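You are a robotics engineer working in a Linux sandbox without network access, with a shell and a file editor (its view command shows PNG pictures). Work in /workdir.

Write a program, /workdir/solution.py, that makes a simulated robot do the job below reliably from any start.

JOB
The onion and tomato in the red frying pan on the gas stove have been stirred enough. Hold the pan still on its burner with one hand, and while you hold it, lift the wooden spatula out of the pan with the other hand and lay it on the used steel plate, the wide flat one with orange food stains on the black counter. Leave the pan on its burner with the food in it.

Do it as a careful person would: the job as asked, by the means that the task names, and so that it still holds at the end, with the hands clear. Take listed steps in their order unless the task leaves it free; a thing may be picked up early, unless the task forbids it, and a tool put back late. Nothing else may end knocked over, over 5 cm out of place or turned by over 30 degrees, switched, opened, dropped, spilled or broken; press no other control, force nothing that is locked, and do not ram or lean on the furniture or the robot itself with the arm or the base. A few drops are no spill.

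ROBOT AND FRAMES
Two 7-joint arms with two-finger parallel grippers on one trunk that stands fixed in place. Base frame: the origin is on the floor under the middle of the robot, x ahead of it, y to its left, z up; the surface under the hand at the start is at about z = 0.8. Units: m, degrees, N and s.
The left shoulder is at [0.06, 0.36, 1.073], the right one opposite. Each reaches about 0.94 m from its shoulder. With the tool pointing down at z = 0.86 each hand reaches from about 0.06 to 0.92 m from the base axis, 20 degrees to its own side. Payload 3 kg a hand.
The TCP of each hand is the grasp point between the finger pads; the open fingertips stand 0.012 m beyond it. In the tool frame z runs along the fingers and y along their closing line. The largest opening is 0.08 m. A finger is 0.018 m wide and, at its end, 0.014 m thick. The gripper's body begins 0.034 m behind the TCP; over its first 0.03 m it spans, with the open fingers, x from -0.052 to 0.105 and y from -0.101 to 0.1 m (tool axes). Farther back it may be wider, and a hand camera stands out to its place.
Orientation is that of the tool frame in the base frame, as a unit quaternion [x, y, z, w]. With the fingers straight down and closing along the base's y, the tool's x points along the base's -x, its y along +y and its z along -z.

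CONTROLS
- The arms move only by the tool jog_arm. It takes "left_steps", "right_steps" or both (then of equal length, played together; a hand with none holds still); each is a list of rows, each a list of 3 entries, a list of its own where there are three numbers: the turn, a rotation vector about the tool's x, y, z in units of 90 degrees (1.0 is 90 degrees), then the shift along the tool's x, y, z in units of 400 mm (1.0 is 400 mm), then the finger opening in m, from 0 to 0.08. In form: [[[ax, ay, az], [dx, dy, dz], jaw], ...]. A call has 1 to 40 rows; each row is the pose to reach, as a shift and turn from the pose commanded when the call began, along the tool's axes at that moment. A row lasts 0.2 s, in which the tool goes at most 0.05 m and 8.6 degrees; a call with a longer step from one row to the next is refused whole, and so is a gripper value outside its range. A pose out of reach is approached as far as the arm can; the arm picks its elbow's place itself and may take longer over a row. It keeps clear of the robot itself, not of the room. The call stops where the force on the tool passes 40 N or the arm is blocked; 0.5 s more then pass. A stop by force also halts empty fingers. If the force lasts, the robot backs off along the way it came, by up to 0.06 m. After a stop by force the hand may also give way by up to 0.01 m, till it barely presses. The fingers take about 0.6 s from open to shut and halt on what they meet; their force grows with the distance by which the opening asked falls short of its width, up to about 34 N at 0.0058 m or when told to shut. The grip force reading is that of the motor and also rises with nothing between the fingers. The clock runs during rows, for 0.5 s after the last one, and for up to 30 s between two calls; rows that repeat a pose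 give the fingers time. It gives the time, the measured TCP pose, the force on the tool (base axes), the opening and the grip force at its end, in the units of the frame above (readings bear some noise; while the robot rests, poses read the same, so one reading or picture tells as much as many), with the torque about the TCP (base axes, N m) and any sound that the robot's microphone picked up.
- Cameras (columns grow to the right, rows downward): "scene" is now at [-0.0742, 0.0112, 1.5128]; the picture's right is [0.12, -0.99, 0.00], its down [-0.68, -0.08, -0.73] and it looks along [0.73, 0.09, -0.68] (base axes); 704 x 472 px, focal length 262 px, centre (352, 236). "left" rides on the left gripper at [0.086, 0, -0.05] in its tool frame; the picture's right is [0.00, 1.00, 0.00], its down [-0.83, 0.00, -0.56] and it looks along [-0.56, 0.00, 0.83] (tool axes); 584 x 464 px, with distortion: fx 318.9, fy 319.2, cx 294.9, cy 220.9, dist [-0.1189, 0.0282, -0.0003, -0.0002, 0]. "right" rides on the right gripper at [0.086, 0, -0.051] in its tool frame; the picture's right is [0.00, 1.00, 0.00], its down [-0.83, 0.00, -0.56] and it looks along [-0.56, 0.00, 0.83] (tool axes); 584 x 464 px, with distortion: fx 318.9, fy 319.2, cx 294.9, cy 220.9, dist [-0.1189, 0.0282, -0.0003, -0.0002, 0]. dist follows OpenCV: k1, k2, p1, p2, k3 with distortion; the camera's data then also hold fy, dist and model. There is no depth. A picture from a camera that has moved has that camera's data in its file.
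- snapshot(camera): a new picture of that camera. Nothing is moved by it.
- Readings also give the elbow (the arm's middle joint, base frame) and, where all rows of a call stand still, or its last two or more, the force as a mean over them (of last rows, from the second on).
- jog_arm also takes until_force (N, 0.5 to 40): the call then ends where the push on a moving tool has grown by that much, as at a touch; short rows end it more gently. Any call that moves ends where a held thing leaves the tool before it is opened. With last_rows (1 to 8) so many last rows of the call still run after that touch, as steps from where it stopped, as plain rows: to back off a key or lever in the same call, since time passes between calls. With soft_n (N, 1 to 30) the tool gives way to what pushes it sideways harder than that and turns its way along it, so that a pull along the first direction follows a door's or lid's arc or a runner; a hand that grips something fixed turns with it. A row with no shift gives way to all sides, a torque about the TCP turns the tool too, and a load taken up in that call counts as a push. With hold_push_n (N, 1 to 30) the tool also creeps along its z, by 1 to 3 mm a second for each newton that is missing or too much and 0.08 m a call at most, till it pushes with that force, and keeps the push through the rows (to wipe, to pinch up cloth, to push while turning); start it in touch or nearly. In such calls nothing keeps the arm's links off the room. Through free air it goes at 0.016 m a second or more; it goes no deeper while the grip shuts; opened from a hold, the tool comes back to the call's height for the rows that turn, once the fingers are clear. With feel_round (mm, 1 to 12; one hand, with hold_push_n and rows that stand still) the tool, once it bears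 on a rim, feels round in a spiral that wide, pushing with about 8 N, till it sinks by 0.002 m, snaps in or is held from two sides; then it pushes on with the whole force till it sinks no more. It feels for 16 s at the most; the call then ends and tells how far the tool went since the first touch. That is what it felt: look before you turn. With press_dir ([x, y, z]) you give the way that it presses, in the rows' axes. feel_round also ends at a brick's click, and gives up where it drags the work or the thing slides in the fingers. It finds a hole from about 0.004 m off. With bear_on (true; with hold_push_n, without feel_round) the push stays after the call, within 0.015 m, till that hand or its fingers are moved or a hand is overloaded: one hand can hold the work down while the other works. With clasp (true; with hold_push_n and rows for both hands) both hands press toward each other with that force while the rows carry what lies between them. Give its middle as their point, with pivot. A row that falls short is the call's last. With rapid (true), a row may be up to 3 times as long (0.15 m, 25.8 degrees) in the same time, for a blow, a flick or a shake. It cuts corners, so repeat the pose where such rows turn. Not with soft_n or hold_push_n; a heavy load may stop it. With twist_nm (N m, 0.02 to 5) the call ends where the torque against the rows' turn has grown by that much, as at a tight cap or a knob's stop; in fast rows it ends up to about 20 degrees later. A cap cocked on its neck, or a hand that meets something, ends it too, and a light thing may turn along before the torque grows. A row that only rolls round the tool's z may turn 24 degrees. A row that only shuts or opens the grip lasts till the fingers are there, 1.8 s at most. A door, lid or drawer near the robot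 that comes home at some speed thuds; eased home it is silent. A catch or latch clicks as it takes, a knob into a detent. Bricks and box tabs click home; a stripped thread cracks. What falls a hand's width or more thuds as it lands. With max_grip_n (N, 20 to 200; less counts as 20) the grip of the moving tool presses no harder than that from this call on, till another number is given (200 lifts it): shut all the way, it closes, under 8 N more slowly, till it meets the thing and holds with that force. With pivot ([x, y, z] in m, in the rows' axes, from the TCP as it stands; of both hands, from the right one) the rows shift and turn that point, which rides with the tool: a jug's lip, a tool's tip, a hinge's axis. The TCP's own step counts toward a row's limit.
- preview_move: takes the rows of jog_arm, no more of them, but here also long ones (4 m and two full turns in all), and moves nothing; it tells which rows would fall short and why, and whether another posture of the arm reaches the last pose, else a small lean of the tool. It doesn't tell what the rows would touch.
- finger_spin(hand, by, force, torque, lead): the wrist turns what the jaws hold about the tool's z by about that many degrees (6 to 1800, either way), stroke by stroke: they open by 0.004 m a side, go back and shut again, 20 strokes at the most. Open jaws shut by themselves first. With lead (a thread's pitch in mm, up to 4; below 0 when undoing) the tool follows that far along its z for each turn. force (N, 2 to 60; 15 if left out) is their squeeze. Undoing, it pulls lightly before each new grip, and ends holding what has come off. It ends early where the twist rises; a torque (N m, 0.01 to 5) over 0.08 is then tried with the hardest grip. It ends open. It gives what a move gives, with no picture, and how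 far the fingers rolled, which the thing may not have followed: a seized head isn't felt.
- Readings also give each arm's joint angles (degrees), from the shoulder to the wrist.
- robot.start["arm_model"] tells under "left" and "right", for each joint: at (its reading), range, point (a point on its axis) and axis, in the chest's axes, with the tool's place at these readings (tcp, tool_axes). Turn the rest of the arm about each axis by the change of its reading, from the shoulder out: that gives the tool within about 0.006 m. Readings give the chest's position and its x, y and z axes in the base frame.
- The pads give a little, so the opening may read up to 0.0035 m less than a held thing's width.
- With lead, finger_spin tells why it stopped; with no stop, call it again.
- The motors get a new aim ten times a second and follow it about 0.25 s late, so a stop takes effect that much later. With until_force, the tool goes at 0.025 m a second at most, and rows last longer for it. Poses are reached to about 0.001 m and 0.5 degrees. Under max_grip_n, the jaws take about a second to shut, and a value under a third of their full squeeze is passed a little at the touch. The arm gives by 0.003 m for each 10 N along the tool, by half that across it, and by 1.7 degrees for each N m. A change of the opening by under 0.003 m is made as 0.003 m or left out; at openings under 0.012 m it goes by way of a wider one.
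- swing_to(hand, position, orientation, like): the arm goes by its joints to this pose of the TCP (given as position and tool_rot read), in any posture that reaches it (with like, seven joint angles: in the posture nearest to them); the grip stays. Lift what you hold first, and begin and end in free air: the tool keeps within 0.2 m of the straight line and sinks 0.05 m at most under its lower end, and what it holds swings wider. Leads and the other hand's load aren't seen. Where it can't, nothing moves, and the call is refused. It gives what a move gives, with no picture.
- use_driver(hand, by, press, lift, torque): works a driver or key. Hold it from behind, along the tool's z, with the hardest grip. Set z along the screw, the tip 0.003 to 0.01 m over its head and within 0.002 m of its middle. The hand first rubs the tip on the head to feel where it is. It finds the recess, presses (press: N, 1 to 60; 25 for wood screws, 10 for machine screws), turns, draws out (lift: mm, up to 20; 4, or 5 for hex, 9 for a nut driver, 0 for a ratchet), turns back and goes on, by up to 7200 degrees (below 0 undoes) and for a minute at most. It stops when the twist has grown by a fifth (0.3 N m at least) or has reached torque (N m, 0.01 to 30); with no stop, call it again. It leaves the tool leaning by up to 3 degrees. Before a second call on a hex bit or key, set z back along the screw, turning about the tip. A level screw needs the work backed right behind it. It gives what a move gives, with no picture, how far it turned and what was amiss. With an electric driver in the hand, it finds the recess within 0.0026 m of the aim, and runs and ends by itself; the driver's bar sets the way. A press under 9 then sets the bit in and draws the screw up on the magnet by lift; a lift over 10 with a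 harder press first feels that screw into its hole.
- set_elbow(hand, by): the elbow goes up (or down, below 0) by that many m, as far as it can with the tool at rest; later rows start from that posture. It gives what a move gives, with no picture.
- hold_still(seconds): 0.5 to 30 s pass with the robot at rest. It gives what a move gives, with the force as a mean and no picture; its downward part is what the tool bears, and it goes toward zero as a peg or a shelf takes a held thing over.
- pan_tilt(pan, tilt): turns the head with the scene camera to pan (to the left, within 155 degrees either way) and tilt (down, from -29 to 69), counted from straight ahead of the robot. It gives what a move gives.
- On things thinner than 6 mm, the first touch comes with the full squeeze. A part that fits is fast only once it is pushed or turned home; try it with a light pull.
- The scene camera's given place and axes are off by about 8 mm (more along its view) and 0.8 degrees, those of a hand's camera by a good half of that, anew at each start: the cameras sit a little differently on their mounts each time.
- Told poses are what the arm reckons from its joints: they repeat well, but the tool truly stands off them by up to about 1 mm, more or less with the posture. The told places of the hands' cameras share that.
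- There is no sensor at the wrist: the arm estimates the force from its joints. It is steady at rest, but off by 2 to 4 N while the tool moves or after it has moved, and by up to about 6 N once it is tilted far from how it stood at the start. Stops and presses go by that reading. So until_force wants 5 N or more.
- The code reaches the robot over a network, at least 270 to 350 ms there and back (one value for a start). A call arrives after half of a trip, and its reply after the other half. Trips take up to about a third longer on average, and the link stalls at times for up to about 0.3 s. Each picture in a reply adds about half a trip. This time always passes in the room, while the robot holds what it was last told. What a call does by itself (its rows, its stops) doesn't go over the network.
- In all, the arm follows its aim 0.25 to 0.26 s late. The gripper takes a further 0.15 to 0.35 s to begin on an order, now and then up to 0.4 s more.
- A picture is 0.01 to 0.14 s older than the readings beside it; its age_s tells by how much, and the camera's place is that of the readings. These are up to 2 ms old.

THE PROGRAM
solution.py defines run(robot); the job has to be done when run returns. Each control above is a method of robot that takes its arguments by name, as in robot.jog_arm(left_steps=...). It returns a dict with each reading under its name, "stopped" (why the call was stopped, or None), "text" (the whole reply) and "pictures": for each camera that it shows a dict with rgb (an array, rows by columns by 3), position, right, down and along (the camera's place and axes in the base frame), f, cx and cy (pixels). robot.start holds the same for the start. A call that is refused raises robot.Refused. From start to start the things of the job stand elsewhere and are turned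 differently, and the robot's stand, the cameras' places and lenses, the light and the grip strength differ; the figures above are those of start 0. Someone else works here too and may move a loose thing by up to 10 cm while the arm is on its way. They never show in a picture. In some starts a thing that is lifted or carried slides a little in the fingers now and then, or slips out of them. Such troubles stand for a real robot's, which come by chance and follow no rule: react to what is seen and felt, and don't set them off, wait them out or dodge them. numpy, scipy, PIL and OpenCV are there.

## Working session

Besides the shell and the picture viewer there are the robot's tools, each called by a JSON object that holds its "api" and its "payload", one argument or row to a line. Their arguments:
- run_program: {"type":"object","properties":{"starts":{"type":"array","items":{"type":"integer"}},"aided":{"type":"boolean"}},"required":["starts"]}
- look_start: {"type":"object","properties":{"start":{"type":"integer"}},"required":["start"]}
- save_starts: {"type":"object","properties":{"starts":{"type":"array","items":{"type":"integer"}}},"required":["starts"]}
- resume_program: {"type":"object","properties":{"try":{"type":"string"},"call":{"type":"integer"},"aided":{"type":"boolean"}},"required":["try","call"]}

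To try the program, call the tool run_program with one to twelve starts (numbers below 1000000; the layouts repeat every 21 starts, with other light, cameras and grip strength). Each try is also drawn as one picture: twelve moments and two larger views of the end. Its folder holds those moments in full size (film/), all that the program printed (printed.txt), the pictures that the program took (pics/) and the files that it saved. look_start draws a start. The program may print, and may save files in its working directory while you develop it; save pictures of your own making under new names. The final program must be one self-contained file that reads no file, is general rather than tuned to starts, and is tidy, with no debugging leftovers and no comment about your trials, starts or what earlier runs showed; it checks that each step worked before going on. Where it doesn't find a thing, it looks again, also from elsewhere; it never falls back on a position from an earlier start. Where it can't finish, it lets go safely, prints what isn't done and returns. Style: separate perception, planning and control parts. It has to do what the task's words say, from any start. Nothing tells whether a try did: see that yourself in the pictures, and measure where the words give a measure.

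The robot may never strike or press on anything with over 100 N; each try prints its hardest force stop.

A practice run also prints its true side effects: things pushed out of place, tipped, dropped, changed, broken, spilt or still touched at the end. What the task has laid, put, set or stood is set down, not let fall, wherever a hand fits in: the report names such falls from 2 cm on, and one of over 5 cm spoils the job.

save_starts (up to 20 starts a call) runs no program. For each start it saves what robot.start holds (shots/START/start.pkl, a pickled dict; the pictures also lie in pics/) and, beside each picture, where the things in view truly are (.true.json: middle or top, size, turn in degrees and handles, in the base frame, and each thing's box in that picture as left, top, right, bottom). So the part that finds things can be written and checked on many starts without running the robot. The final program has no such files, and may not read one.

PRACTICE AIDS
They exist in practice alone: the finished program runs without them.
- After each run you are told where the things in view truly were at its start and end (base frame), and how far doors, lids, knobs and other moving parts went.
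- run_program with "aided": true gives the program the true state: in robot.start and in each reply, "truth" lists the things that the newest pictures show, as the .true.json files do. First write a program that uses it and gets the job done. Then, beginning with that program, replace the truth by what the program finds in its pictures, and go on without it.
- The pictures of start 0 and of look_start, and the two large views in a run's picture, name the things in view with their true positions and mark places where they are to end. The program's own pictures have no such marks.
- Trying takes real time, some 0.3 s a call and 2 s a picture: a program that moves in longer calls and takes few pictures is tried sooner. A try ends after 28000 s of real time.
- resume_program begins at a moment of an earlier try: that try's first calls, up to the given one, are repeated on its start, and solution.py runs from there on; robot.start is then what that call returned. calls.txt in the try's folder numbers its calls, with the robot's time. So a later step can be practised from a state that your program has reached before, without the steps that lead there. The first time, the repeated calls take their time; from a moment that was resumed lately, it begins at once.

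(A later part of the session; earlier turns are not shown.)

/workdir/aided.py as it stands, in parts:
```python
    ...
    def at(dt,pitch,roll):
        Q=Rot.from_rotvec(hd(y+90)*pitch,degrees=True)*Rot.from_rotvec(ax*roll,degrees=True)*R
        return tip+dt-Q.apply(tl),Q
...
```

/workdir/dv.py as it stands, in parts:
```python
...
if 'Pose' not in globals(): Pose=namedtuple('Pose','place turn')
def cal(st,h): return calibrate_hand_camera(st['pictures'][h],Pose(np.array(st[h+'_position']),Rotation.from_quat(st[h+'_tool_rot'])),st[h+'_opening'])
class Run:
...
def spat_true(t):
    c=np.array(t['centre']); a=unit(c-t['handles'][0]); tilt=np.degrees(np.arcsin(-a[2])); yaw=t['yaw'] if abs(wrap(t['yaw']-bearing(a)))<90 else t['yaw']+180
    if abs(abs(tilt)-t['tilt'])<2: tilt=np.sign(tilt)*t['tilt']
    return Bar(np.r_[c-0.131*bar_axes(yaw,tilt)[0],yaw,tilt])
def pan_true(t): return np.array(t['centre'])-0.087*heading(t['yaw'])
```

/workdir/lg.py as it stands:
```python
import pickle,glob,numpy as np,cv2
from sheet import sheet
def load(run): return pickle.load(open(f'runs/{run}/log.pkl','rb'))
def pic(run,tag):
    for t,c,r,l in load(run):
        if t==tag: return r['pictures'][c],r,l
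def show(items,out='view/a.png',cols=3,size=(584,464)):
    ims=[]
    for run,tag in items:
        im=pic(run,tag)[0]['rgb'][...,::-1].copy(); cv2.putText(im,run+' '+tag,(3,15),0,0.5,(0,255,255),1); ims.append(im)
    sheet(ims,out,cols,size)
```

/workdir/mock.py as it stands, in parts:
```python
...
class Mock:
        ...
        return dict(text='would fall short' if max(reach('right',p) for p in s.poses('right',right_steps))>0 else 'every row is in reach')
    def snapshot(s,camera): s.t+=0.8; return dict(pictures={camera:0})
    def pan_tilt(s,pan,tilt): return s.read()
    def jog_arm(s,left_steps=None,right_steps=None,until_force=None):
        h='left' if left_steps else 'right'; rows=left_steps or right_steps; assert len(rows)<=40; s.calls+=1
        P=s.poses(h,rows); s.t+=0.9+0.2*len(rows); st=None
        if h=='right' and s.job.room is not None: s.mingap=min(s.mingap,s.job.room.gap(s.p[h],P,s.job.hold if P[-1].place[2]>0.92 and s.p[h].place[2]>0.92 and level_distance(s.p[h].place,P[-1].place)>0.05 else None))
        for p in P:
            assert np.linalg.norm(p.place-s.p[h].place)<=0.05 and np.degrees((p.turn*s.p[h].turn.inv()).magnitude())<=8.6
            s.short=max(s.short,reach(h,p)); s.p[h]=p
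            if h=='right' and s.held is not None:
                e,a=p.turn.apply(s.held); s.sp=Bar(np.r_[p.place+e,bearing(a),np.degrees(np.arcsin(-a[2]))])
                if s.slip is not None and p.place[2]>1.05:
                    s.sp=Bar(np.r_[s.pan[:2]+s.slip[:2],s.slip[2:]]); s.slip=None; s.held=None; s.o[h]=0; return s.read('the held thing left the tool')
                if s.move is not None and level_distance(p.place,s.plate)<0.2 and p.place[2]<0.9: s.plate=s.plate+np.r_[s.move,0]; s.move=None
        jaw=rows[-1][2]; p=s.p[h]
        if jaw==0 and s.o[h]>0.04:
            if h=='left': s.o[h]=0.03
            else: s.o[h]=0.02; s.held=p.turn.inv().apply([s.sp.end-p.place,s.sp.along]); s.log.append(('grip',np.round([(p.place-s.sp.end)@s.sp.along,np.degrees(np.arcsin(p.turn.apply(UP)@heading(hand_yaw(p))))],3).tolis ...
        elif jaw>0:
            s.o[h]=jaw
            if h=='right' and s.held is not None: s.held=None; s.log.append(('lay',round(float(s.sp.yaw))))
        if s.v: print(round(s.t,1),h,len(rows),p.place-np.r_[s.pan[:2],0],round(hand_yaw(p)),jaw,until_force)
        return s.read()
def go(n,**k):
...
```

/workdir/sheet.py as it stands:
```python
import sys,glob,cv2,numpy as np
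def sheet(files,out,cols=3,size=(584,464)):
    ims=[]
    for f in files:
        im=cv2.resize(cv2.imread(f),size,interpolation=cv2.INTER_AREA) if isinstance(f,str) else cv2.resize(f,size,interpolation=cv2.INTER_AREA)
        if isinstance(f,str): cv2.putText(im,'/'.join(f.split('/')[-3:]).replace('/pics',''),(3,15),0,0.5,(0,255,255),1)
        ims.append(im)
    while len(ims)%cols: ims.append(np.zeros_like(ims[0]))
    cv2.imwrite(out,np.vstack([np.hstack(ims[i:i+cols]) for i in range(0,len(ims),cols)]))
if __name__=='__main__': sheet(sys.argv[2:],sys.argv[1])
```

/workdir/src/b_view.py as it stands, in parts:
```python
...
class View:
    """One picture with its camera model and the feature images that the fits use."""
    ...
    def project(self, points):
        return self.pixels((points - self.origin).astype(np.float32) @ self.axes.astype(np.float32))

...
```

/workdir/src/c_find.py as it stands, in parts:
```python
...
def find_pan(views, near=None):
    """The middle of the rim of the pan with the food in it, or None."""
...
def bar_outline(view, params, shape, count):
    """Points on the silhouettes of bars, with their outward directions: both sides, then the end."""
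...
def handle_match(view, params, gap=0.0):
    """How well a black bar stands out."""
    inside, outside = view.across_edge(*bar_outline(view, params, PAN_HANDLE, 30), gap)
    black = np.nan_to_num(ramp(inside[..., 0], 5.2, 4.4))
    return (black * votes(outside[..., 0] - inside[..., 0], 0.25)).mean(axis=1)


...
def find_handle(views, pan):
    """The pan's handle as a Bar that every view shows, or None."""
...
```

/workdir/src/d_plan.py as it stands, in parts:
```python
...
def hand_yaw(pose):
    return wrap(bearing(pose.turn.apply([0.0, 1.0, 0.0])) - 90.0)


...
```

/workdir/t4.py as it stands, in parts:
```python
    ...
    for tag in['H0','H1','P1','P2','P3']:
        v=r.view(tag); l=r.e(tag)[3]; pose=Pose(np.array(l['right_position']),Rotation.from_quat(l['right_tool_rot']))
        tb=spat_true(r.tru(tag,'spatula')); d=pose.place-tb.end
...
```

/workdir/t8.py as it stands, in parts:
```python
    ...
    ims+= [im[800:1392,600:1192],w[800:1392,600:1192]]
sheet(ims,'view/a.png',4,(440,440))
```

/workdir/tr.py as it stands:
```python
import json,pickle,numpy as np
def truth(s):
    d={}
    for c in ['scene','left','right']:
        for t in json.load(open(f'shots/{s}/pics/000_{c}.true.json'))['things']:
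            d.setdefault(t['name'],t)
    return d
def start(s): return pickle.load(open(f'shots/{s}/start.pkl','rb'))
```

```bash
cd /workdir; cat > mock2.py <<'E'
from mock import *
print('back in pan')
for n in (4,7):
  for sl in ([-0.18,-0.105,1.03,39,18],[-0.15,-0.1,1.02,45,20],[-0.13,-0.06,1.003,35,12],[-0.1,-0.17,1.03,70,18],[-0.22,0.0,1.03,10,18]): go(n,slip=np.array(sl))
print('counter')
for n in (4,7):
  for sl in ([-0.284,-0.088,0.804,76,0],[-0.23,-0.1,0.804,95,0],[-0.35,-0.1,0.804,60,0],[-0.45,-0.2,0.804,39,0],[-0.22,0.05,0.804,-120,0],[-0.25,0.05,0.804,200,0],[-0.4,0.1,0.804,-60,0],[-0.3,-0.15,0.804,39,-25],[-0.2,-0.15,0.925,30,0]): print(sl,end=' '); go(n,slip=np.array(sl))
print('plate moves')
for n in (5,13,0,18,2):
  for mv in ([0.1,0],[0,0.1],[0.07,0.07],[0,-0.1]): go(n,move=np.array(mv))
E
python mock2.py
```

```text
back in pan
4 t 74 calls 31 prev 4 cpu 0.3 short 0.011 gap 0.008 plate [-0.458 -0.008] [('grip', [0.03, 0.0]), ('grip', [0.03, 4.0]), ('lay', 60)] ['la on the plate: the held thing left the tool']
4 t 75 calls 31 prev 5 cpu 0.3 short 0.041 gap 0.008 plate [-0.458 -0.008] [('grip', [0.03, 0.0]), ('grip', [0.03, 8.0]), ('lay', 60)] ['la on the plate: the held thing left the tool']
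4 t 98 calls 29 prev 67 cpu 1.6 short 0.055 gap 0.008 plate [-0.458 -0.008] [('grip', [0.03, 0.0])] ['la on the plate: the held thing left the tool', 'he spatula lies where the hand cannot take it', ' spatula lies where the hand cannot take it).']
4 t 67 calls 29 prev 1 cpu 0.3 short 0.091 gap 0.008 plate [-0.458 -0.008] [('grip', [0.03, 0.0])] ['la on the plate: the held thing left the tool', 'he spatula lies where the hand cannot take it', ' spatula lies where the hand cannot take it).']
4 t 76 calls 31 prev 5 cpu 0.3 short 0 gap 0.004 plate [-0.458 -0.008] [('grip', [0.03, 0.0]), ('grip', [0.03, 8.0]), ('lay', 60)] ['la on the plate: the held thing left the tool']
7 t 73 calls 31 prev 3 cpu 0.2 short 0 gap 0.005 plate [-0.446 -0.063] [('grip', [0.03, 0.0]), ('grip', [0.03, 0.0]), ('lay', 60)] ['la on the plate: the held thing left the tool']
7 t 73 calls 31 prev 3 cpu 0.2 short 0 gap 0.008 plate [-0.446 -0.063] [('grip', [0.03, 0.0]), ('grip', [0.03, 0.0]), ('lay', 60)] ['la on the plate: the held thing left the tool']
7 t 90 calls 28 prev 58 cpu 1.8 short 0 gap 0.008 plate [-0.446 -0.063] [('grip', [0.03, 0.0]), ('grip', [0.095, 8.0]), ('lay', 35)] ['la on the plate: the held thing left the tool', 'on the plate: the hand cannot reach the plate', 'hands away (the hand cannot reach the plate).']
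7 t 67 calls 29 prev 1 cpu 0.3 short 0.004 gap 0.008 plate [-0.446 -0.063] [('grip', [0.03, 0.0])] ['la on the plate: the held thing left the tool', 'he spatula lies where the hand cannot take it', ' spatula lies where the hand cannot take it).']
7 t 74 calls 31 prev 3 cpu 0.2 short 0 gap 0.008 plate [-0.446 -0.063] [('grip', [0.03, 0.0]), ('grip', [0.03, 0.0]), ('lay', 60)] ['la on the plate: the held thing left the tool']
counter
[-0.284, -0.088, 0.804, 76, 0] 4 t 76 calls 29 prev 1 cpu 0.3 short 0 gap 0.008 plate [-0.458 -0.008] [('grip', [0.03, 0.0])] ['la on the plate: the held thing left the tool', 'he spatula lies where the hand cannot take it', ' spatula lies where the hand cannot take it).']
[-0.23, -0.1, 0.804, 95, 0] 4 t 93 calls 29 prev 1 cpu 0.3 short 0 gap 0.008 plate [-0.458 -0.008] [('grip', [0.03, 0.0])] ['la on the plate: the held thing left the tool', 'he spatula lies where the hand cannot take it', ' spatula lies where the hand cannot take it).']
[-0.35, -0.1, 0.804, 60, 0] 4 t 74 calls 31 prev 3 cpu 0.2 short 0 gap 0.008 plate [-0.458 -0.008] [('grip', [0.03, 0.0]), ('grip', [0.03, 0.0]), ('lay', 60)] ['la on the plate: the held thing left the tool']
[-0.45, -0.2, 0.804, 39, 0] 4 t 71 calls 31 prev 3 cpu 0.2 short 0 gap 0.008 plate [-0.458 -0.008] [('grip', [0.03, 0.0]), ('grip', [0.03, 0.0]), ('lay', 60)] ['la on the plate: the held thing left the tool']
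[-0.22, 0.05, 0.804, -120, 0] 4 t 109 calls 29 prev 1 cpu 0.2 short 0 gap -inf plate [-0.458 -0.008] [('grip', [0.03, 0.0])] ['la on the plate: the held thing left the tool', 'he spatula lies where the hand cannot take it', ' spatula lies where the hand cannot take it).']
[-0.25, 0.05, 0.804, 200, 0] 4 t 79 calls 31 prev 3 cpu 0.3 short 0 gap -0.001 plate [-0.458 -0.008] [('grip', [0.03, 0.0]), ('grip', [0.095, -16.0]), ('lay', 60)] ['la on the plate: the held thing left the tool']
[-0.4, 0.1, 0.804, -60, 0] 4 t 77 calls 31 prev 3 cpu 0.3 short 0 gap -0.055 plate [-0.458 -0.008] [('grip', [0.03, 0.0]), ('grip', [0.03, 25.0]), ('lay', 60)] ['la on the plate: the held thing left the tool']
[-0.3, -0.15, 0.804, 39, -25] 4 t 77 calls 31 prev 3 cpu 0.2 short 0 gap 0.008 plate [-0.458 -0.008] [('grip', [0.03, 0.0]), ('grip', [0.03, 8.0]), ('lay', 60)] ['la on the plate: the held thing left the tool']
[-0.2, -0.15, 0.925, 30, 0] 4 t 75 calls 31 prev 3 cpu 0.2 short 0 gap -0.007 plate [-0.458 -0.008] [('grip', [0.03, 0.0]), ('grip', [0.018, 18.0]), ('lay', 60)] ['la on the plate: the held thing left the tool']
[-0.284, -0.088, 0.804, 76, 0] 7 t 76 calls 29 prev 1 cpu 0.3 short 0 gap 0.008 plate [-0.446 -0.063] [('grip', [0.03, 0.0])] ['la on the plate: the held thing left the tool', 'he spatula lies where the hand cannot take it', ' spatula lies where the hand cannot take it).']
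[-0.23, -0.1, 0.804, 95, 0] 7 t 92 calls 29 prev 1 cpu 0.3 short 0 gap 0.008 plate [-0.446 -0.063] [('grip', [0.03, 0.0])] ['la on the plate: the held thing left the tool', 'he spatula lies where the hand cannot take it', ' spatula lies where the hand cannot take it).']
[-0.35, -0.1, 0.804, 60, 0] 7 t 73 calls 31 prev 3 cpu 0.2 short 0 gap 0.008 plate [-0.446 -0.063] [('grip', [0.03, 0.0]), ('grip', [0.03, 0.0]), ('lay', 60)] ['la on the plate: the held thing left the tool']
[-0.45, -0.2, 0.804, 39, 0] 7 t 70 calls 31 prev 3 cpu 0.2 short 0 gap 0.008 plate [-0.446 -0.063] [('grip', [0.03, 0.0]), ('grip', [0.03, 0.0]), ('lay', 60)] ['la on the plate: the held thing left the tool']
[-0.22, 0.05, 0.804, -120, 0] 7 t 109 calls 29 prev 1 cpu 0.2 short 0 gap -inf plate [-0.446 -0.063] [('grip', [0.03, 0.0])] ['la on the plate: the held thing left the tool', 'he spatula lies where the hand cannot take it', ' spatula lies where the hand cannot take it).']
[-0.25, 0.05, 0.804, 200, 0] 7 t 78 calls 31 prev 3 cpu 0.3 short 0 gap -0.001 plate [-0.446 -0.063] [('grip', [0.03, 0.0]), ('grip', [0.095, -16.0]), ('lay', 60)] ['la on the plate: the held thing left the tool']
[-0.4, 0.1, 0.804, -60, 0] 7 t 76 calls 31 prev 3 cpu 0.2 short 0 gap -0.043 plate [-0.446 -0.063] [('grip', [0.03, 0.0]), ('grip', [0.03, 25.0]), ('lay', 60)] ['la on the plate: the held thing left the tool']
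[-0.3, -0.15, 0.804, 39, -25] 7 t 76 calls 31 prev 3 cpu 0.2 short 0 gap 0.008 plate [-0.446 -0.063] [('grip', [0.03, 0.0]), ('grip', [0.03, 8.0]), ('lay', 60)] ['la on the plate: the held thing left the tool']
[-0.2, -0.15, 0.925, 30, 0] 7 t 74 calls 31 prev 3 cpu 0.2 short 0 gap -0.007 plate [-0.446 -0.063] [('grip', [0.03, 0.0]), ('grip', [0.018, 18.0]), ('lay', 60)] ['la on the plate: the held thing left the tool']
plate moves
5 t 62 calls 25 prev 3 cpu 0.2 short 0 gap 0.008 plate [-0.284  0.109] [('grip', [0.03, 0.0]), ('lay', 60)] []
5 t 62 calls 25 prev 3 cpu 0.2 short 0 gap 0.008 plate [-0.384  0.209] [('grip', [0.03, 0.0]), ('lay', 60)] []
5 t 62 calls 25 prev 3 cpu 0.2 short 0 gap 0.008 plate [-0.314  0.179] [('grip', [0.03, 0.0]), ('lay', 45)] []
5 t 62 calls 25 prev 3 cpu 0.2 short 0 gap 0.008 plate [-0.384  0.009] [('grip', [0.03, 0.0]), ('lay', 60)] []
13 t 62 calls 25 prev 3 cpu 0.3 short 0 gap 0.008 plate [-0.309  0.097] [('grip', [0.03, 0.0]), ('lay', 60)] []
13 t 63 calls 25 prev 3 cpu 0.3 short 0 gap 0.008 plate [-0.409  0.197] [('grip', [0.03, 0.0]), ('lay', 60)] []
13 t 62 calls 25 prev 3 cpu 0.2 short 0 gap 0.008 plate [-0.339  0.167] [('grip', [0.03, 0.0]), ('lay', 60)] []
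13 t 62 calls 25 prev 3 cpu 0.2 short 0 gap 0.008 plate [-0.409 -0.003] [('grip', [0.03, 0.0]), ('lay', 60)] []
0 t 55 calls 22 prev 2 cpu 0.2 short 0 gap 0.008 plate [-0.231 -0.227] [('grip', [0.03, 0.0]), ('lay', 39)] ['on the plate: the hand cannot reach the plate', 'hands away (the hand cannot reach the plate).']
0 t 59 calls 25 prev 3 cpu 0.2 short 0 gap 0.008 plate [-0.331 -0.127] [('grip', [0.03, 0.0]), ('lay', 60)] []
0 t 60 calls 25 prev 3 cpu 0.2 short 0 gap 0.008 plate [-0.261 -0.157] [('grip', [0.03, 0.0]), ('lay', 75)] []
0 t 60 calls 25 prev 3 cpu 0.2 short 0 gap 0.008 plate [-0.331 -0.327] [('grip', [0.03, 0.0]), ('lay', 60)] []
18 t 55 calls 22 prev 2 cpu 0.2 short 0 gap 0.008 plate [-0.235 -0.075] [('grip', [0.03, 0.0]), ('lay', 39)] ['on the plate: the hand cannot reach the plate', 'hands away (the hand cannot reach the plate).']
18 t 60 calls 25 prev 3 cpu 0.2 short 0 gap 0.008 plate [-0.335  0.025] [('grip', [0.03, 0.0]), ('lay', 60)] []
18 t 60 calls 25 prev 3 cpu 0.2 short 0 gap 0.008 plate [-0.265 -0.005] [('grip', [0.03, 0.0]), ('lay', 60)] []
18 t 59 calls 25 prev 3 cpu 0.2 short 0 gap 0.008 plate [-0.335 -0.175] [('grip', [0.03, 0.0]), ('lay', 60)] []
2 t 60 calls 25 prev 3 cpu 0.2 short 0 gap 0.008 plate [-0.338 -0.292] [('grip', [0.03, 0.0]), ('lay', 60)] []
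2 t 60 calls 25 prev 3 cpu 0.2 short 0 gap 0.008 plate [-0.438 -0.192] [('grip', [0.03, 0.0]), ('lay', 60)] []
2 t 60 calls 25 prev 3 cpu 0.2 short 0 gap 0.008 plate [-0.368 -0.222] [('grip', [0.03, 0.0]), ('lay', 60)] []
2 t 60 calls 25 prev 3 cpu 0.2 short 0 gap 0.008 plate [-0.438 -0.392] [('grip', [0.03, 0.0]), ('lay', 60)] []
```

```bash
cd /workdir; cat > shim.py <<'E'


# ---- development shim
import pickle as _pickle, time as _time
_run = run
class _Rec:
    def __init__(s, r):
        s._r = r; s.start = r.start; s.Refused = r.Refused; s.log = [('start', {}, r.start)]
    def __getattr__(s, n):
        f = getattr(s._r, n)
        def g(**k):
            out = f(**k); s.log.append((n, k, out))
            if out.get('stopped'): print('  [%d] t=%s %s' % (len(s.log) - 1, out.get('t'), out['stopped']))
            return out
        return g
def run(robot):
    r = _Rec(robot)
    try: _run(r)
    finally: _pickle.dump(r.log, open('log.pkl', 'wb'))
E
cat src/*.py shim.py > solution.py; python -c "import solution"
```

```text
(no output)
```

{"api": "run_program", "payload": {
  "starts": [1,4,5,12,23,28],
  "aided": true
}}

```text
start 1: the program ran to its end; ended at 55 s after 33 calls; force stops 0; side effects: none; picture: runs/007_start1/film.png
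truly, at the start (base frame, m): red frying pan middle [0.749, 0.096, 0.978], turned 155.0 degrees; wooden spatula middle [0.724, 0.039, 0.995], turned 39.0 degrees; used steel plate middle [0.396, 0.031, 0.811], turned -85.0 degrees; small steel bowl middle [0.721, -0.066, 0.933], turned -90.0 degrees; steel pot lid middle [0.824, -0.307, 1.074], turned -90.0 degrees; chilli middle [0.73, 0.4, 0.816], turned -20.0 degrees; right burner knob middle [0.657, -0.294, 0.868], turned to 0.0 degrees (shut 0.0, open 180.0); chilli middle [0.745, 0.435, 0.816], turned -14.0 degrees; black cooking pot middle [0.824, -0.307, 1.002], turned -20.0 degrees; left burner knob middle [0.657, 0.05, 0.868], turned to 0.0 degrees (shut 0.0, open 180.0); pan support middle [0.826, 0.054, 0.932], turned -90.0 degrees; yellow chopping board middle [0.8, 0.374, 0.804], turned -102.0 degrees
truly, at the end (base frame, m): red frying pan middle [0.748, 0.096, 0.978], turned 155.0 degrees; wooden spatula middle [0.377, -0.002, 0.819], turned 60.0 degrees; used steel plate middle [0.396, 0.031, 0.811], turned -85.0 degrees; left burner knob middle [0.657, 0.05, 0.868], turned to 0.0 degrees (shut 0.0, open 180.0); small steel bowl middle [0.721, -0.066, 0.933], turned -90.0 degrees; pan support middle [0.826, 0.054, 0.932], turned -90.0 degrees; right burner knob middle [0.657, -0.294, 0.868], turned to 0.0 degrees (shut 0.0, open 180.0); steel pot lid middle [0.824, -0.307, 1.074], turned -90.0 degrees; black cooking pot middle [0.824, -0.307, 1.002], turned -20.0 degrees; chilli middle [0.73, 0.4, 0.816], turned -20.0 degrees
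truly, parts that move: right burner knob turns from 0 (shut) to 180 (open) degrees: 0 at the start, 0 to 0 on the way, 0 at the end; left burner knob turns from 0 (shut) to 180 (open) degrees: 0 at the start, 0 to 0 on the way, 0 at the end; right vessel cupboard door turns from 0 (shut) to 108 (open) degrees: 0 at the start, 0 to 0 on the way, 0 at the end
The spatula lies on the plate and the pan stands on its burner.

start 4: the program ran to its end; ended at 55 s after 33 calls; force stops 0; side effects: none; picture: runs/007_start4/film.png
truly, at the start (base frame, m): red frying pan middle [0.799, 0.146, 0.978], turned 155.0 degrees; wooden spatula middle [0.774, 0.089, 0.995], turned 39.0 degrees; used steel plate middle [0.42, 0.101, 0.811], turned -155.0 degrees; steel pot lid middle [0.874, -0.257, 1.074], turned -90.0 degrees; black cooking pot middle [0.874, -0.257, 1.002], turned -20.0 degrees; small steel bowl middle [0.771, -0.016, 0.933], turned -90.0 degrees; right burner knob middle [0.707, -0.244, 0.868], turned to 0.0 degrees (shut 0.0, open 180.0); pan support middle [0.876, -0.24, 0.932], turned -90.0 degrees; left burner knob middle [0.707, 0.1, 0.868], turned to 0.0 degrees (shut 0.0, open 180.0)
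truly, at the end (base frame, m): red frying pan middle [0.799, 0.145, 0.978], turned 155.0 degrees; wooden spatula middle [0.4, 0.069, 0.819], turned 61.0 degrees; used steel plate middle [0.42, 0.101, 0.811], turned -155.0 degrees; left burner knob middle [0.707, 0.1, 0.868], turned to 0.0 degrees (shut 0.0, open 180.0); small steel bowl middle [0.771, -0.016, 0.933], turned -90.0 degrees; pan support middle [0.876, 0.104, 0.932], turned -90.0 degrees; right burner knob middle [0.707, -0.244, 0.868], turned to 0.0 degrees (shut 0.0, open 180.0); steel pot lid middle [0.874, -0.257, 1.074], turned -90.0 degrees; black cooking pot middle [0.874, -0.257, 1.002], turned -20.0 degrees; chilli middle [0.78, 0.45, 0.816], turned -20.0 degrees
truly, parts that move: right burner knob turns from 0 (shut) to 180 (open) degrees: 0 at the start, 0 to 0 on the way, 0 at the end; left burner knob turns from 0 (shut) to 180 (open) degrees: 0 at the start, 0 to 0 on the way, 0 at the end; right vessel cupboard door turns from 0 (shut) to 108 (open) degrees: 0 at the start, 0 to 0 on the way, 0 at the end
The spatula lies on the plate and the pan stands on its burner.

start 5: the program ran to its end; ended at 40 s after 31 calls; force stops 0; side effects: none; picture: runs/007_start5/film.png
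truly, at the start (base frame, m): red frying pan middle [0.749, 0.046, 0.978], turned 155.0 degrees; wooden spatula middle [0.724, -0.011, 0.995], turned 39.0 degrees; used steel plate middle [0.444, 0.118, 0.811], turned 77.0 degrees; steel pot lid middle [0.824, -0.357, 1.074], turned -90.0 degrees; black cooking pot middle [0.824, -0.357, 1.002], turned -20.0 degrees; small steel bowl middle [0.721, -0.116, 0.933], turned -90.0 degrees; pan support middle [0.826, -0.34, 0.932], turned -90.0 degrees; right burner knob middle [0.657, -0.344, 0.868], turned to 0.0 degrees (shut 0.0, open 180.0); left burner knob middle [0.657, 0.0, 0.868], turned to 0.0 degrees (shut 0.0, open 180.0); pan support middle [0.826, 0.004, 0.932], turned -90.0 degrees; chilli middle [0.73, 0.35, 0.816], turned -20.0 degrees; chilli middle [0.745, 0.385, 0.816], turned -14.0 degrees; yellow chopping board middle [0.8, 0.324, 0.804], turned -102.0 degrees
truly, at the end (base frame, m): red frying pan middle [0.749, 0.046, 0.978], turned 155.0 degrees; wooden spatula middle [0.724, -0.011, 0.995], turned 39.0 degrees; used steel plate middle [0.444, 0.118, 0.811], turned 77.0 degrees; left burner knob middle [0.657, 0.0, 0.868], turned to 0.0 degrees (shut 0.0, open 180.0); pan support middle [0.826, 0.004, 0.932], turned -90.0 degrees; small steel bowl middle [0.721, -0.116, 0.933], turned -90.0 degrees; chilli middle [0.73, 0.35, 0.816], turned -20.0 degrees; right burner knob middle [0.657, -0.344, 0.868], turned to 0.0 degrees (shut 0.0, open 180.0); yellow chopping board middle [0.8, 0.324, 0.804], turned -102.0 degrees; chilli middle [0.745, 0.385, 0.816], turned -14.0 degrees; steel pot lid middle [0.824, -0.357, 1.074], turned -90.0 degrees; black cooking pot middle [0.824, -0.357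, 1.002], turned -20.0 degrees
truly, parts that move: right burner knob turns from 0 (shut) to 180 (open) degrees: 0 at the start, 0 to 0 on the way, 0 at the end; left burner knob turns from 0 (shut) to 180 (open) degrees: 0 at the start, 0 to 0 on the way, 0 at the end
Trying again to hold the pan: the pan's handle is no longer where it was
Trying again to hold the pan: the pan's handle is no longer where it was
Trying again to hold the pan: the pan's handle is no longer where it was
Not done: hold the pan, lay the spatula on the plate, take the hands away (the pan's handle is no longer where it was).

start 12: the program ran to its end; ended at 54 s after 34 calls; force stops 0; side effects: none; picture: runs/007_start12/film.png
truly, at the start (base frame, m): red frying pan middle [0.699, 0.096, 0.978], turned 155.0 degrees; wooden spatula middle [0.674, 0.039, 0.995], turned 39.0 degrees; used steel plate middle [0.412, -0.225, 0.811], turned -85.0 degrees; steel pot lid middle [0.774, -0.307, 1.074], turned -90.0 degrees; right burner knob middle [0.607, -0.294, 0.868], turned to 0.0 degrees (shut 0.0, open 180.0); black cooking pot middle [0.774, -0.307, 1.002], turned -20.0 degrees; brass burner cap middle [0.776, -0.29, 0.933], turned -90.0 degrees; pan support middle [0.776, -0.29, 0.932], turned -90.0 degrees; small steel bowl middle [0.671, -0.066, 0.933], turned -90.0 degrees; sponge middle [0.51, -0.5, 0.816]; left burner knob middle [0.607, 0.05, 0.868], turned to 0.0 degrees (shut 0.0, open 180.0); pan support middle [0.776, 0.054, 0.932], turned -90.0 degrees; green plastic basin middle [0.685, -0.575, 0.856], turned -90.0 degrees
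truly, at the end (base frame, m): red frying pan middle [0.699, 0.097, 0.978], turned 155.0 degrees; wooden spatula middle [0.401, -0.261, 0.819], turned 75.0 degrees; used steel plate middle [0.412, -0.225, 0.811], turned -85.0 degrees; left burner knob middle [0.607, 0.05, 0.868], turned to 0.0 degrees (shut 0.0, open 180.0); small steel bowl middle [0.671, -0.066, 0.933], turned -90.0 degrees; pan support middle [0.776, 0.054, 0.932], turned -90.0 degrees; right burner knob middle [0.607, -0.294, 0.868], turned to 0.0 degrees (shut 0.0, open 180.0); steel pot lid middle [0.774, -0.307, 1.074], turned -90.0 degrees; black cooking pot middle [0.774, -0.307, 1.002], turned -20.0 degrees; chilli middle [0.68, 0.4, 0.816], turned -20.0 degrees
truly, parts that move: right burner knob turns from 0 (shut) to 180 (open) degrees: 0 at the start, 0 to 0 on the way, 0 at the end; left burner knob turns from 0 (shut) to 180 (open) degrees: 0 at the start, 0 to 0 on the way, 0 at the end
The spatula lies on the plate and the pan stands on its burner.

start 23: the program ran to its end; ended at 95 s after 61 calls; force stops 0; side effects: none; picture: runs/007_start23/film.png
truly, at the start (base frame, m): red frying pan middle [0.749, 0.096, 0.978], turned 155.0 degrees; wooden spatula middle [0.724, 0.039, 0.995], turned 39.0 degrees; used steel plate middle [0.39, -0.233, 0.811], turned 15.0 degrees; right burner knob middle [0.657, -0.294, 0.868], turned to 0.0 degrees (shut 0.0, open 180.0); steel pot lid middle [0.824, -0.307, 1.074], turned -90.0 degrees; small steel bowl middle [0.721, -0.066, 0.933], turned -90.0 degrees; black cooking pot middle [0.824, -0.307, 1.002], turned -20.0 degrees; brass burner cap middle [0.826, -0.29, 0.933], turned -90.0 degrees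; pan support middle [0.826, -0.29, 0.932], turned -90.0 degrees; left burner knob middle [0.657, 0.05, 0.868], turned to 0.0 degrees (shut 0.0, open 180.0)
truly, at the end (base frame, m): red frying pan middle [0.748, 0.095, 0.978], turned 154.0 degrees; wooden spatula middle [0.379, -0.268, 0.819], turned 75.0 degrees; used steel plate middle [0.39, -0.233, 0.811], turned 15.0 degrees; left burner knob middle [0.657, 0.05, 0.868], turned to 0.0 degrees (shut 0.0, open 180.0); small steel bowl middle [0.721, -0.066, 0.933], turned -90.0 degrees; pan support middle [0.826, 0.054, 0.932], turned -90.0 degrees; right burner knob middle [0.657, -0.294, 0.868], turned to 0.0 degrees (shut 0.0, open 180.0); steel pot lid middle [0.824, -0.307, 1.074], turned -90.0 degrees; black cooking pot middle [0.824, -0.307, 1.002], turned -20.0 degrees; chilli middle [0.73, 0.4, 0.816], turned -20.0 degrees
truly, parts that move: right burner knob turns from 0 (shut) to 180 (open) degrees: 0 at the start, 0 to 0 on the way, 0 at the end; left burner knob turns from 0 (shut) to 180 (open) degrees: 0 at the start, 0 to 0 on the way, 0 at the end
  [19] t=30.4 stopped in row 4 (right hand): the held thing left the tool; the commanded pose is now the measured one
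Trying again to lay the spatula on the plate: stopped in row 4 (right hand): the held thing left the tool; the commanded pose is now the measured one
  [32] t=48.4 stopped in row 4 (right hand): the held thing left the tool; the commanded pose is now the measured one
Trying again to lay the spatula on the plate: stopped in row 4 (right hand): the held thing left the tool; the commanded pose is now the measured one
  [52] t=80.6 stopped in row 7 (right hand): the force on the tool changed by as much as was asked; the commanded pose now lies on the row's line, as far along as the tool got
The spatula lies on the plate and the pan stands on its burner.

start 28: the program ran to its end; ended at 57 s after 33 calls; force stops 0; side effects: none; picture: runs/007_start28/film.png
truly, at the start (base frame, m): red frying pan middle [0.699, 0.146, 0.978], turned 155.0 degrees; wooden spatula middle [0.674, 0.089, 0.995], turned 39.0 degrees; used steel plate middle [0.332, 0.046, 0.811], turned -150.0 degrees; steel pot lid middle [0.774, -0.257, 1.074], turned -90.0 degrees; small steel bowl middle [0.671, -0.016, 0.933], turned -90.0 degrees; black cooking pot middle [0.774, -0.257, 1.002], turned -20.0 degrees; brass burner cap middle [0.776, -0.24, 0.933], turned -90.0 degrees; right burner knob middle [0.607, -0.244, 0.868], turned to 0.0 degrees (shut 0.0, open 180.0); pan support middle [0.776, -0.24, 0.932], turned -90.0 degrees; left burner knob middle [0.607, 0.1, 0.868], turned to 0.0 degrees (shut 0.0, open 180.0); pan support middle [0.776, 0.104, 0.932], turned -90.0 degrees
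truly, at the end (base frame, m): red frying pan middle [0.699, 0.146, 0.978], turned 155.0 degrees; wooden spatula middle [0.312, 0.014, 0.819], turned 60.0 degrees; used steel plate middle [0.332, 0.046, 0.811], turned -150.0 degrees; left burner knob middle [0.607, 0.1, 0.868], turned to 0.0 degrees (shut 0.0, open 180.0); small steel bowl middle [0.671, -0.016, 0.933], turned -90.0 degrees; pan support middle [0.776, 0.104, 0.932], turned -90.0 degrees; right burner knob middle [0.607, -0.244, 0.868], turned to 0.0 degrees (shut 0.0, open 180.0); steel pot lid middle [0.774, -0.257, 1.074], turned -90.0 degrees; black cooking pot middle [0.774, -0.257, 1.002], turned -20.0 degrees; chilli middle [0.68, 0.45, 0.816], turned -20.0 degrees
truly, parts that move: right burner knob turns from 0 (shut) to 180 (open) degrees: 0 at the start, 0 to 0 on the way, 0 at the end; left burner knob turns from 0 (shut) to 180 (open) degrees: 0 at the start, 0 to 0 on the way, 0 at the end; right vessel cupboard door turns from 0 (shut) to 108 (open) degrees: 0 at the start, 0 to 0 on the way, 0 at the end
The spatula lies on the plate and the pan stands on its burner.
```

```bash
cd /workdir; cat > rl.py <<'E'
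from dv import *
np.set_printoptions(suppress=True,linewidth=220,precision=3)
class Rec:
    def __init__(s,name):
        s.name=name; s.L=pickle.load(open(f'runs/{name}/log.pkl','rb')); st=s.L[0][2]; s.m={h:cal(st,h) for h in('left','right')}; s.m['scene']=np.zeros(4)
        s.snaps=[i for i,e in enumerate(s.L) if e[0]=='snapshot']
    def view(s,i):
        n,k,r=s.L[i]; c=k['camera']; v=View(r['pictures'][c],s.m[c]); v.rgb=r['pictures'][c]['rgb']; return v
    def tru(s,i,n):
        for e in s.L[i::-1]:
            for t in e[2].get('truth',[]):
                if t['name'].endswith(n): return t
    def state(s,i):
        for e in s.L[i::-1]:
            if 'right_position' in e[2]: return e[2]
    def pose(s,i,h='right'): r=s.state(i); return Pose(np.array(r[h+'_position']),Rotation.from_quat(r[h+'_tool_rot']))
    def list(s):
        for i,(n,k,r) in enumerate(s.L):
            if n=='jog_arm':
                h='left' if 'left_steps' in k else 'right'
                print(i,r['t'],h,len(k[h+'_steps']),r[h+'_position'],round(hand_yaw(s.pose(i,h))),r[h+'_opening'],r[h+'_grip_force'],r[h+'_wrist_force'],k.get('until_force',''),(r['stopped'] or '')[:60])
            elif n=='snapshot':
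                t=[t for t in r.get('truth',[]) if t['name'].endswith('spatula')]
                x=''
                if t:
                    tb=spat_true(t[0]); p=s.pose(i); d=p.place-tb.end; a=p.turn.inv().apply(tb.along)
                    x=(tb.params,np.array([d@tb.along,d@tb.across,d@tb.normal,np.degrees(np.arctan2(a[2],-a[0]))]))
                print(i,'   snap',k['camera'],x)
            elif n!='start': print(i,'  ',n,r['text'][:100])
    def show(s,idx=None,out='view/a.png',cols=4,size=(440,350)):
        ims=[]
        for i in idx or s.snaps:
            im=s.view(i).rgb[...,::-1].copy(); cv2.putText(im,f'{s.name} {i}',(3,18),0,0.6,(0,255,255),2); ims.append(im)
        sheet(ims,out,cols,size)
E
cat > t9.py <<'E'
from rl import *
for n in ['007_start5','007_start1','007_start4','007_start12','007_start23','007_start28']:
    r=Rec(n); T=r.tru(0,'pan'); tp=pan_true(T); tp[2]=0.993; th=np.array(T['handles'][0])
    vs=[r.view(i) for i in r.snaps[:3]]; c=find_pan(vs[:2],tp); b=find_handle(vs[:2],c)
    print(n,r.m['left'],(c-tp)*1e3,((b.at(0.071)-th)@np.array([b.along,b.across,UP]).T*1e3),[handle_match(v,b.params[None])[0].round(2) for v in vs])
ims=[]
for n in ['007_start5','007_start1']:
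    r=Rec(n); T=r.tru(0,'pan'); tp=pan_true(T); tp[2]=0.993
    vs=[r.view(i) for i in r.snaps[:3]]; c=find_pan(vs[:2],tp); b=find_handle(vs[:2],c)
    for v in vs:
        im=v.rgb[...,::-1].copy()
        for q in v.project(bar_outline(v,b.params[None],PAN_HANDLE,30)[0][0]): cv2.circle(im,tuple(int(x) for x in q+0.5),1,(0,255,0),-1)
        ims.append(im)
sheet(ims,'view/a.png',3)
Rec('007_start23').list()
E
python t9.py
```

```text
007_start5 [0.005 0.001 0.003 0.001] [  0.705  -3.094 -10.182] [-1.104 -0.273 -2.283] [np.float32(0.72), np.float32(0.41), np.float32(0.19)]
007_start1 [-0.005  0.002 -0.    -0.438] [-2.113  3.877  1.05 ] [-0.899 -0.152 -1.159] [np.float32(0.71), np.float32(0.6), np.float32(0.3)]
007_start4 [ 0.001 -0.003  0.001  0.614] [-2.963  1.127 -1.624] [-1.854 -0.11  -1.496] [np.float32(0.72), np.float32(0.61), np.float32(0.18)]
007_start12 [-0.003 -0.004 -0.004 -0.559] [ 3.463 -0.81  -7.51 ] [ 0.408 -0.12  -0.166] [np.float32(0.7), np.float32(0.38), np.float32(0.29)]
007_start23 [ 0.004 -0.002  0.008  0.37 ] [-1.915  2.323 -0.683] [-1.6    0.443 -1.45 ] [np.float32(0.75), np.float32(0.65), np.float32(0.2)]
007_start28 [ 0.003 -0.002  0.01   0.172] [ 1.637 -3.58  -5.406] [ 0.084 -0.306 -1.042] [np.float32(0.7), np.float32(0.5), np.float32(0.14)]
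1 3.4 right 9 [0.4417, -0.2115, 1.1696] 65 0.0799 0.1 [-0.3, 0.4, 0.1]  
2 5.3 left 5 [0.6511, 0.1283, 1.2292] 0 0.0799 0.2 [-0.8, 0.3, 1.0]  
3    snap left (array([ 0.628, -0.039,  1.038, 39.   , 19.   ]), array([-0.283, -0.017,  0.043, 21.165]))
4 7.8 left 4 [0.6563, 0.219, 1.1213] -25 0.0799 0.1 [1.1, -0.8, 0.2]  
5    snap left (array([ 0.628, -0.039,  1.038, 39.   , 19.   ]), array([-0.282, -0.017,  0.043, 21.186]))
6 10.4 left 4 [0.5905, 0.1704, 1.0699] -25 0.0799 0.0 [-0.6, 0.4, 0.5]  
7    snap left (array([ 0.628, -0.039,  1.038, 39.   , 19.   ]), array([-0.282, -0.017,  0.043, 21.186]))
8 12.6 left 3 [0.5912, 0.1698, 1.0259] -25 0.0799 0.1 [-2.2, -0.9, 0.1]  
9 14.4 left 5 [0.5911, 0.1699, 1.0012] -25 0.0799 0.1 [-1.5, -0.5, 1.4] 7.0 
10 16.7 left 3 [0.5912, 0.1701, 1.0014] -25 0.03 21.9 [-1.3, -0.7, 1.3]  
11 19.6 right 7 [0.676, -0.1021, 1.1732] 38 0.0799 0.0 [-0.7, 0.2, 1.0]  
12    snap right (array([ 0.628, -0.039,  1.038, 39.   , 19.   ]), array([-0.046, -0.079,  0.127, 18.611]))
13    preview_move every row is in reach
14 22.1 right 4 [0.645, -0.022, 1.087] 40 0.0799 0.0 [0.6, 0.3, 1.0]  
15    snap right (array([ 0.628, -0.039,  1.038, 39.   , 19.   ]), array([ 0.007,  0.002,  0.055, 19.104]))
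16 24.2 right 3 [0.6467, -0.0212, 1.0554] 39 0.0551 0.1 [0.5, 0.7, 0.3]  
17 26.5 right 7 [0.6452, -0.0208, 1.0258] 39 0.0551 0.1 [0.7, 0.0, 1.4] 7.0 
18 28.8 right 3 [0.6451, -0.0208, 1.026] 39 0.02 21.4 [0.3, 0.6, 0.8]  
19 30.4 right 12 [0.6588, -0.0235, 1.0484] 36 0.0 17.3 [-1.3, -0.2, 0.3]  stopped in row 4 (right hand): the held thing left the tool;
20 32.4 right 3 [0.659, -0.0238, 1.0483] 36 0.0551 0.1 [-0.6, 0.6, 0.4]  
21 33.9 right 3 [0.6584, -0.0238, 1.0982] 36 0.0551 0.1 [0.6, 1.0, -0.1]  
22 35.4 right 3 [0.6556, -0.099, 1.1702] 45 0.0551 0.0 [-0.6, 0.6, 0.5]  
23    snap right (array([ 0.638, -0.054,  1.033, 44.   , 18.   ]), array([-0.06 , -0.045,  0.124, 18.109]))
24 37.7 right 1 [0.6912, -0.112, 1.176] 45 0.0799 0.1 [-0.6, 0.0, -0.6]  
25    snap right (array([ 0.638, -0.054,  1.033, 44.   , 18.   ]), array([-0.047, -0.079,  0.135, 18.002]))
26    preview_move every row is in reach
27 40.4 right 4 [0.6552, -0.0352, 1.0856] 45 0.0799 0.0 [0.3, 0.1, 1.0]  
28    snap right (array([ 0.638, -0.055,  1.034, 44.   , 18.   ]), array([ 0.008,  0.002,  0.057, 17.959]))
29 42.4 right 3 [0.6553, -0.0347, 1.0549] 45 0.0551 0.2 [0.0, 1.2, -0.2]  
30 44.7 right 7 [0.6561, -0.0347, 1.0243] 44 0.0551 0.1 [-0.1, -0.2, 0.9] 7.0 
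31 46.7 right 3 [0.6558, -0.0347, 1.0246] 44 0.0197 22.2 [0.5, 0.5, 1.3]  
32 48.4 right 16 [0.6661, -0.0378, 1.0449] 48 0.0 17.1 [1.4, -0.6, 0.4]  stopped in row 4 (right hand): the held thing left the tool;
33 50.2 right 3 [0.666, -0.0376, 1.0449] 48 0.0554 0.0 [1.4, -0.3, 0.1]  
34 51.6 right 3 [0.666, -0.038, 1.0952] 48 0.0554 0.0 [0.3, 1.0, 0.3]  
35 53.1 right 3 [0.6553, -0.098, 1.1698] 45 0.0554 0.1 [0.3, 0.9, -0.8]  
36    snap right (array([ 0.652, -0.069,  1.032, 49.   , 18.   ]), array([-0.061, -0.021,  0.124, 18.097]))
37 55.1 right 2 [0.7116, -0.1229, 1.1698] 50 0.0799 0.0 [-0.6, 0.5, 1.4]  
38    snap right (array([ 0.654, -0.071,  1.032, 50.   , 18.   ]), array([-0.045, -0.077,  0.13 , 18.   ]))
39    preview_move every row is in reach
40 57.8 right 4 [0.669, -0.0486, 1.0807] 50 0.0799 0.1 [-0.8, 1.8, 1.6]  
41    snap right (array([ 0.654, -0.071,  1.032, 50.   , 18.   ]), array([ 0.011,  0.003,  0.054, 17.799]))
42 59.8 right 3 [0.6699, -0.0513, 1.0543] 50 0.0551 0.1 [0.1, 1.1, 1.1]  
43 62.0 right 7 [0.669, -0.0512, 1.0229] 51 0.0551 0.1 [-0.7, 0.7, 1.0] 7.0 
44 63.9 right 3 [0.6692, -0.0511, 1.0232] 50 0.0197 22.5 [-0.3, 0.5, 1.2]  
45 67.9 right 16 [0.6887, -0.0554, 1.0886] 51 0.0197 22.3 [-0.8, -0.3, 0.2]  
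46    preview_move right hand would fall short: row 4 (row 4: joint 2, 4 at its end (1 is at the shoulder); short by 0.
47    preview_move every row is in reach
48 75.0 right 27 [0.3595, -0.3622, 0.9346] 75 0.0197 22.2 [-0.3, 1.0, 1.0]  
49    snap right (array([ 0.353, -0.388,  0.937, 75.   ,  8.   ]), array([ 0.027,  0.001,  0.001, 20.014]))
50 77.4 right 4 [0.3535, -0.369, 0.8577] 75 0.0197 22.1 [-0.8, 0.4, 0.4]  
51    snap right (array([ 0.346, -0.394,  0.86 , 75.   ,  8.   ]), array([ 0.026, -0.   ,  0.001, 20.146]))
52 80.6 right 7 [0.3529, -0.3682, 0.8286] 75 0.0197 21.5 [-0.3, -0.2, 0.8] 7.0 stopped in row 7 (right hand): the force on the tool changed
53 81.7 right 1 [0.3521, -0.3684, 0.8301] 75 0.0197 22.1 [0.0, 1.5, 0.9]  
54 83.5 right 3 [0.3523, -0.3685, 0.8302] 75 0.0545 0.1 [-0.1, 1.4, 1.1]  
55 85.0 right 3 [0.3517, -0.3689, 0.8796] 75 0.0545 0.1 [0.5, 1.1, 0.0]  
56 86.4 right 3 [0.359, -0.3493, 0.9872] 75 0.0545 0.1 [1.2, 1.2, -0.7]  
57    snap right (array([ 0.345, -0.394,  0.83 , 75.   ,  5.   ]), array([ 0.033, -0.002,  0.16 ,  5.021]))
58 89.5 right 7 [0.446, -0.2079, 1.1704] 65 0.0545 0.1 [-1.2, 0.1, 0.6]  
59 91.8 left 3 [0.5904, 0.1706, 1.0016] -25 0.0799 0.1 [-1.6, -1.1, 1.1]  
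60 94.0 left 7 [0.5587, 0.1863, 1.1532] -25 0.0799 0.0 [0.2, 0.1, -0.2]  
61    snap left (array([ 0.345, -0.394,  0.83 , 75.   ,  5.   ]), array([ 0.175, -0.049,  0.357,  5.212]))
```

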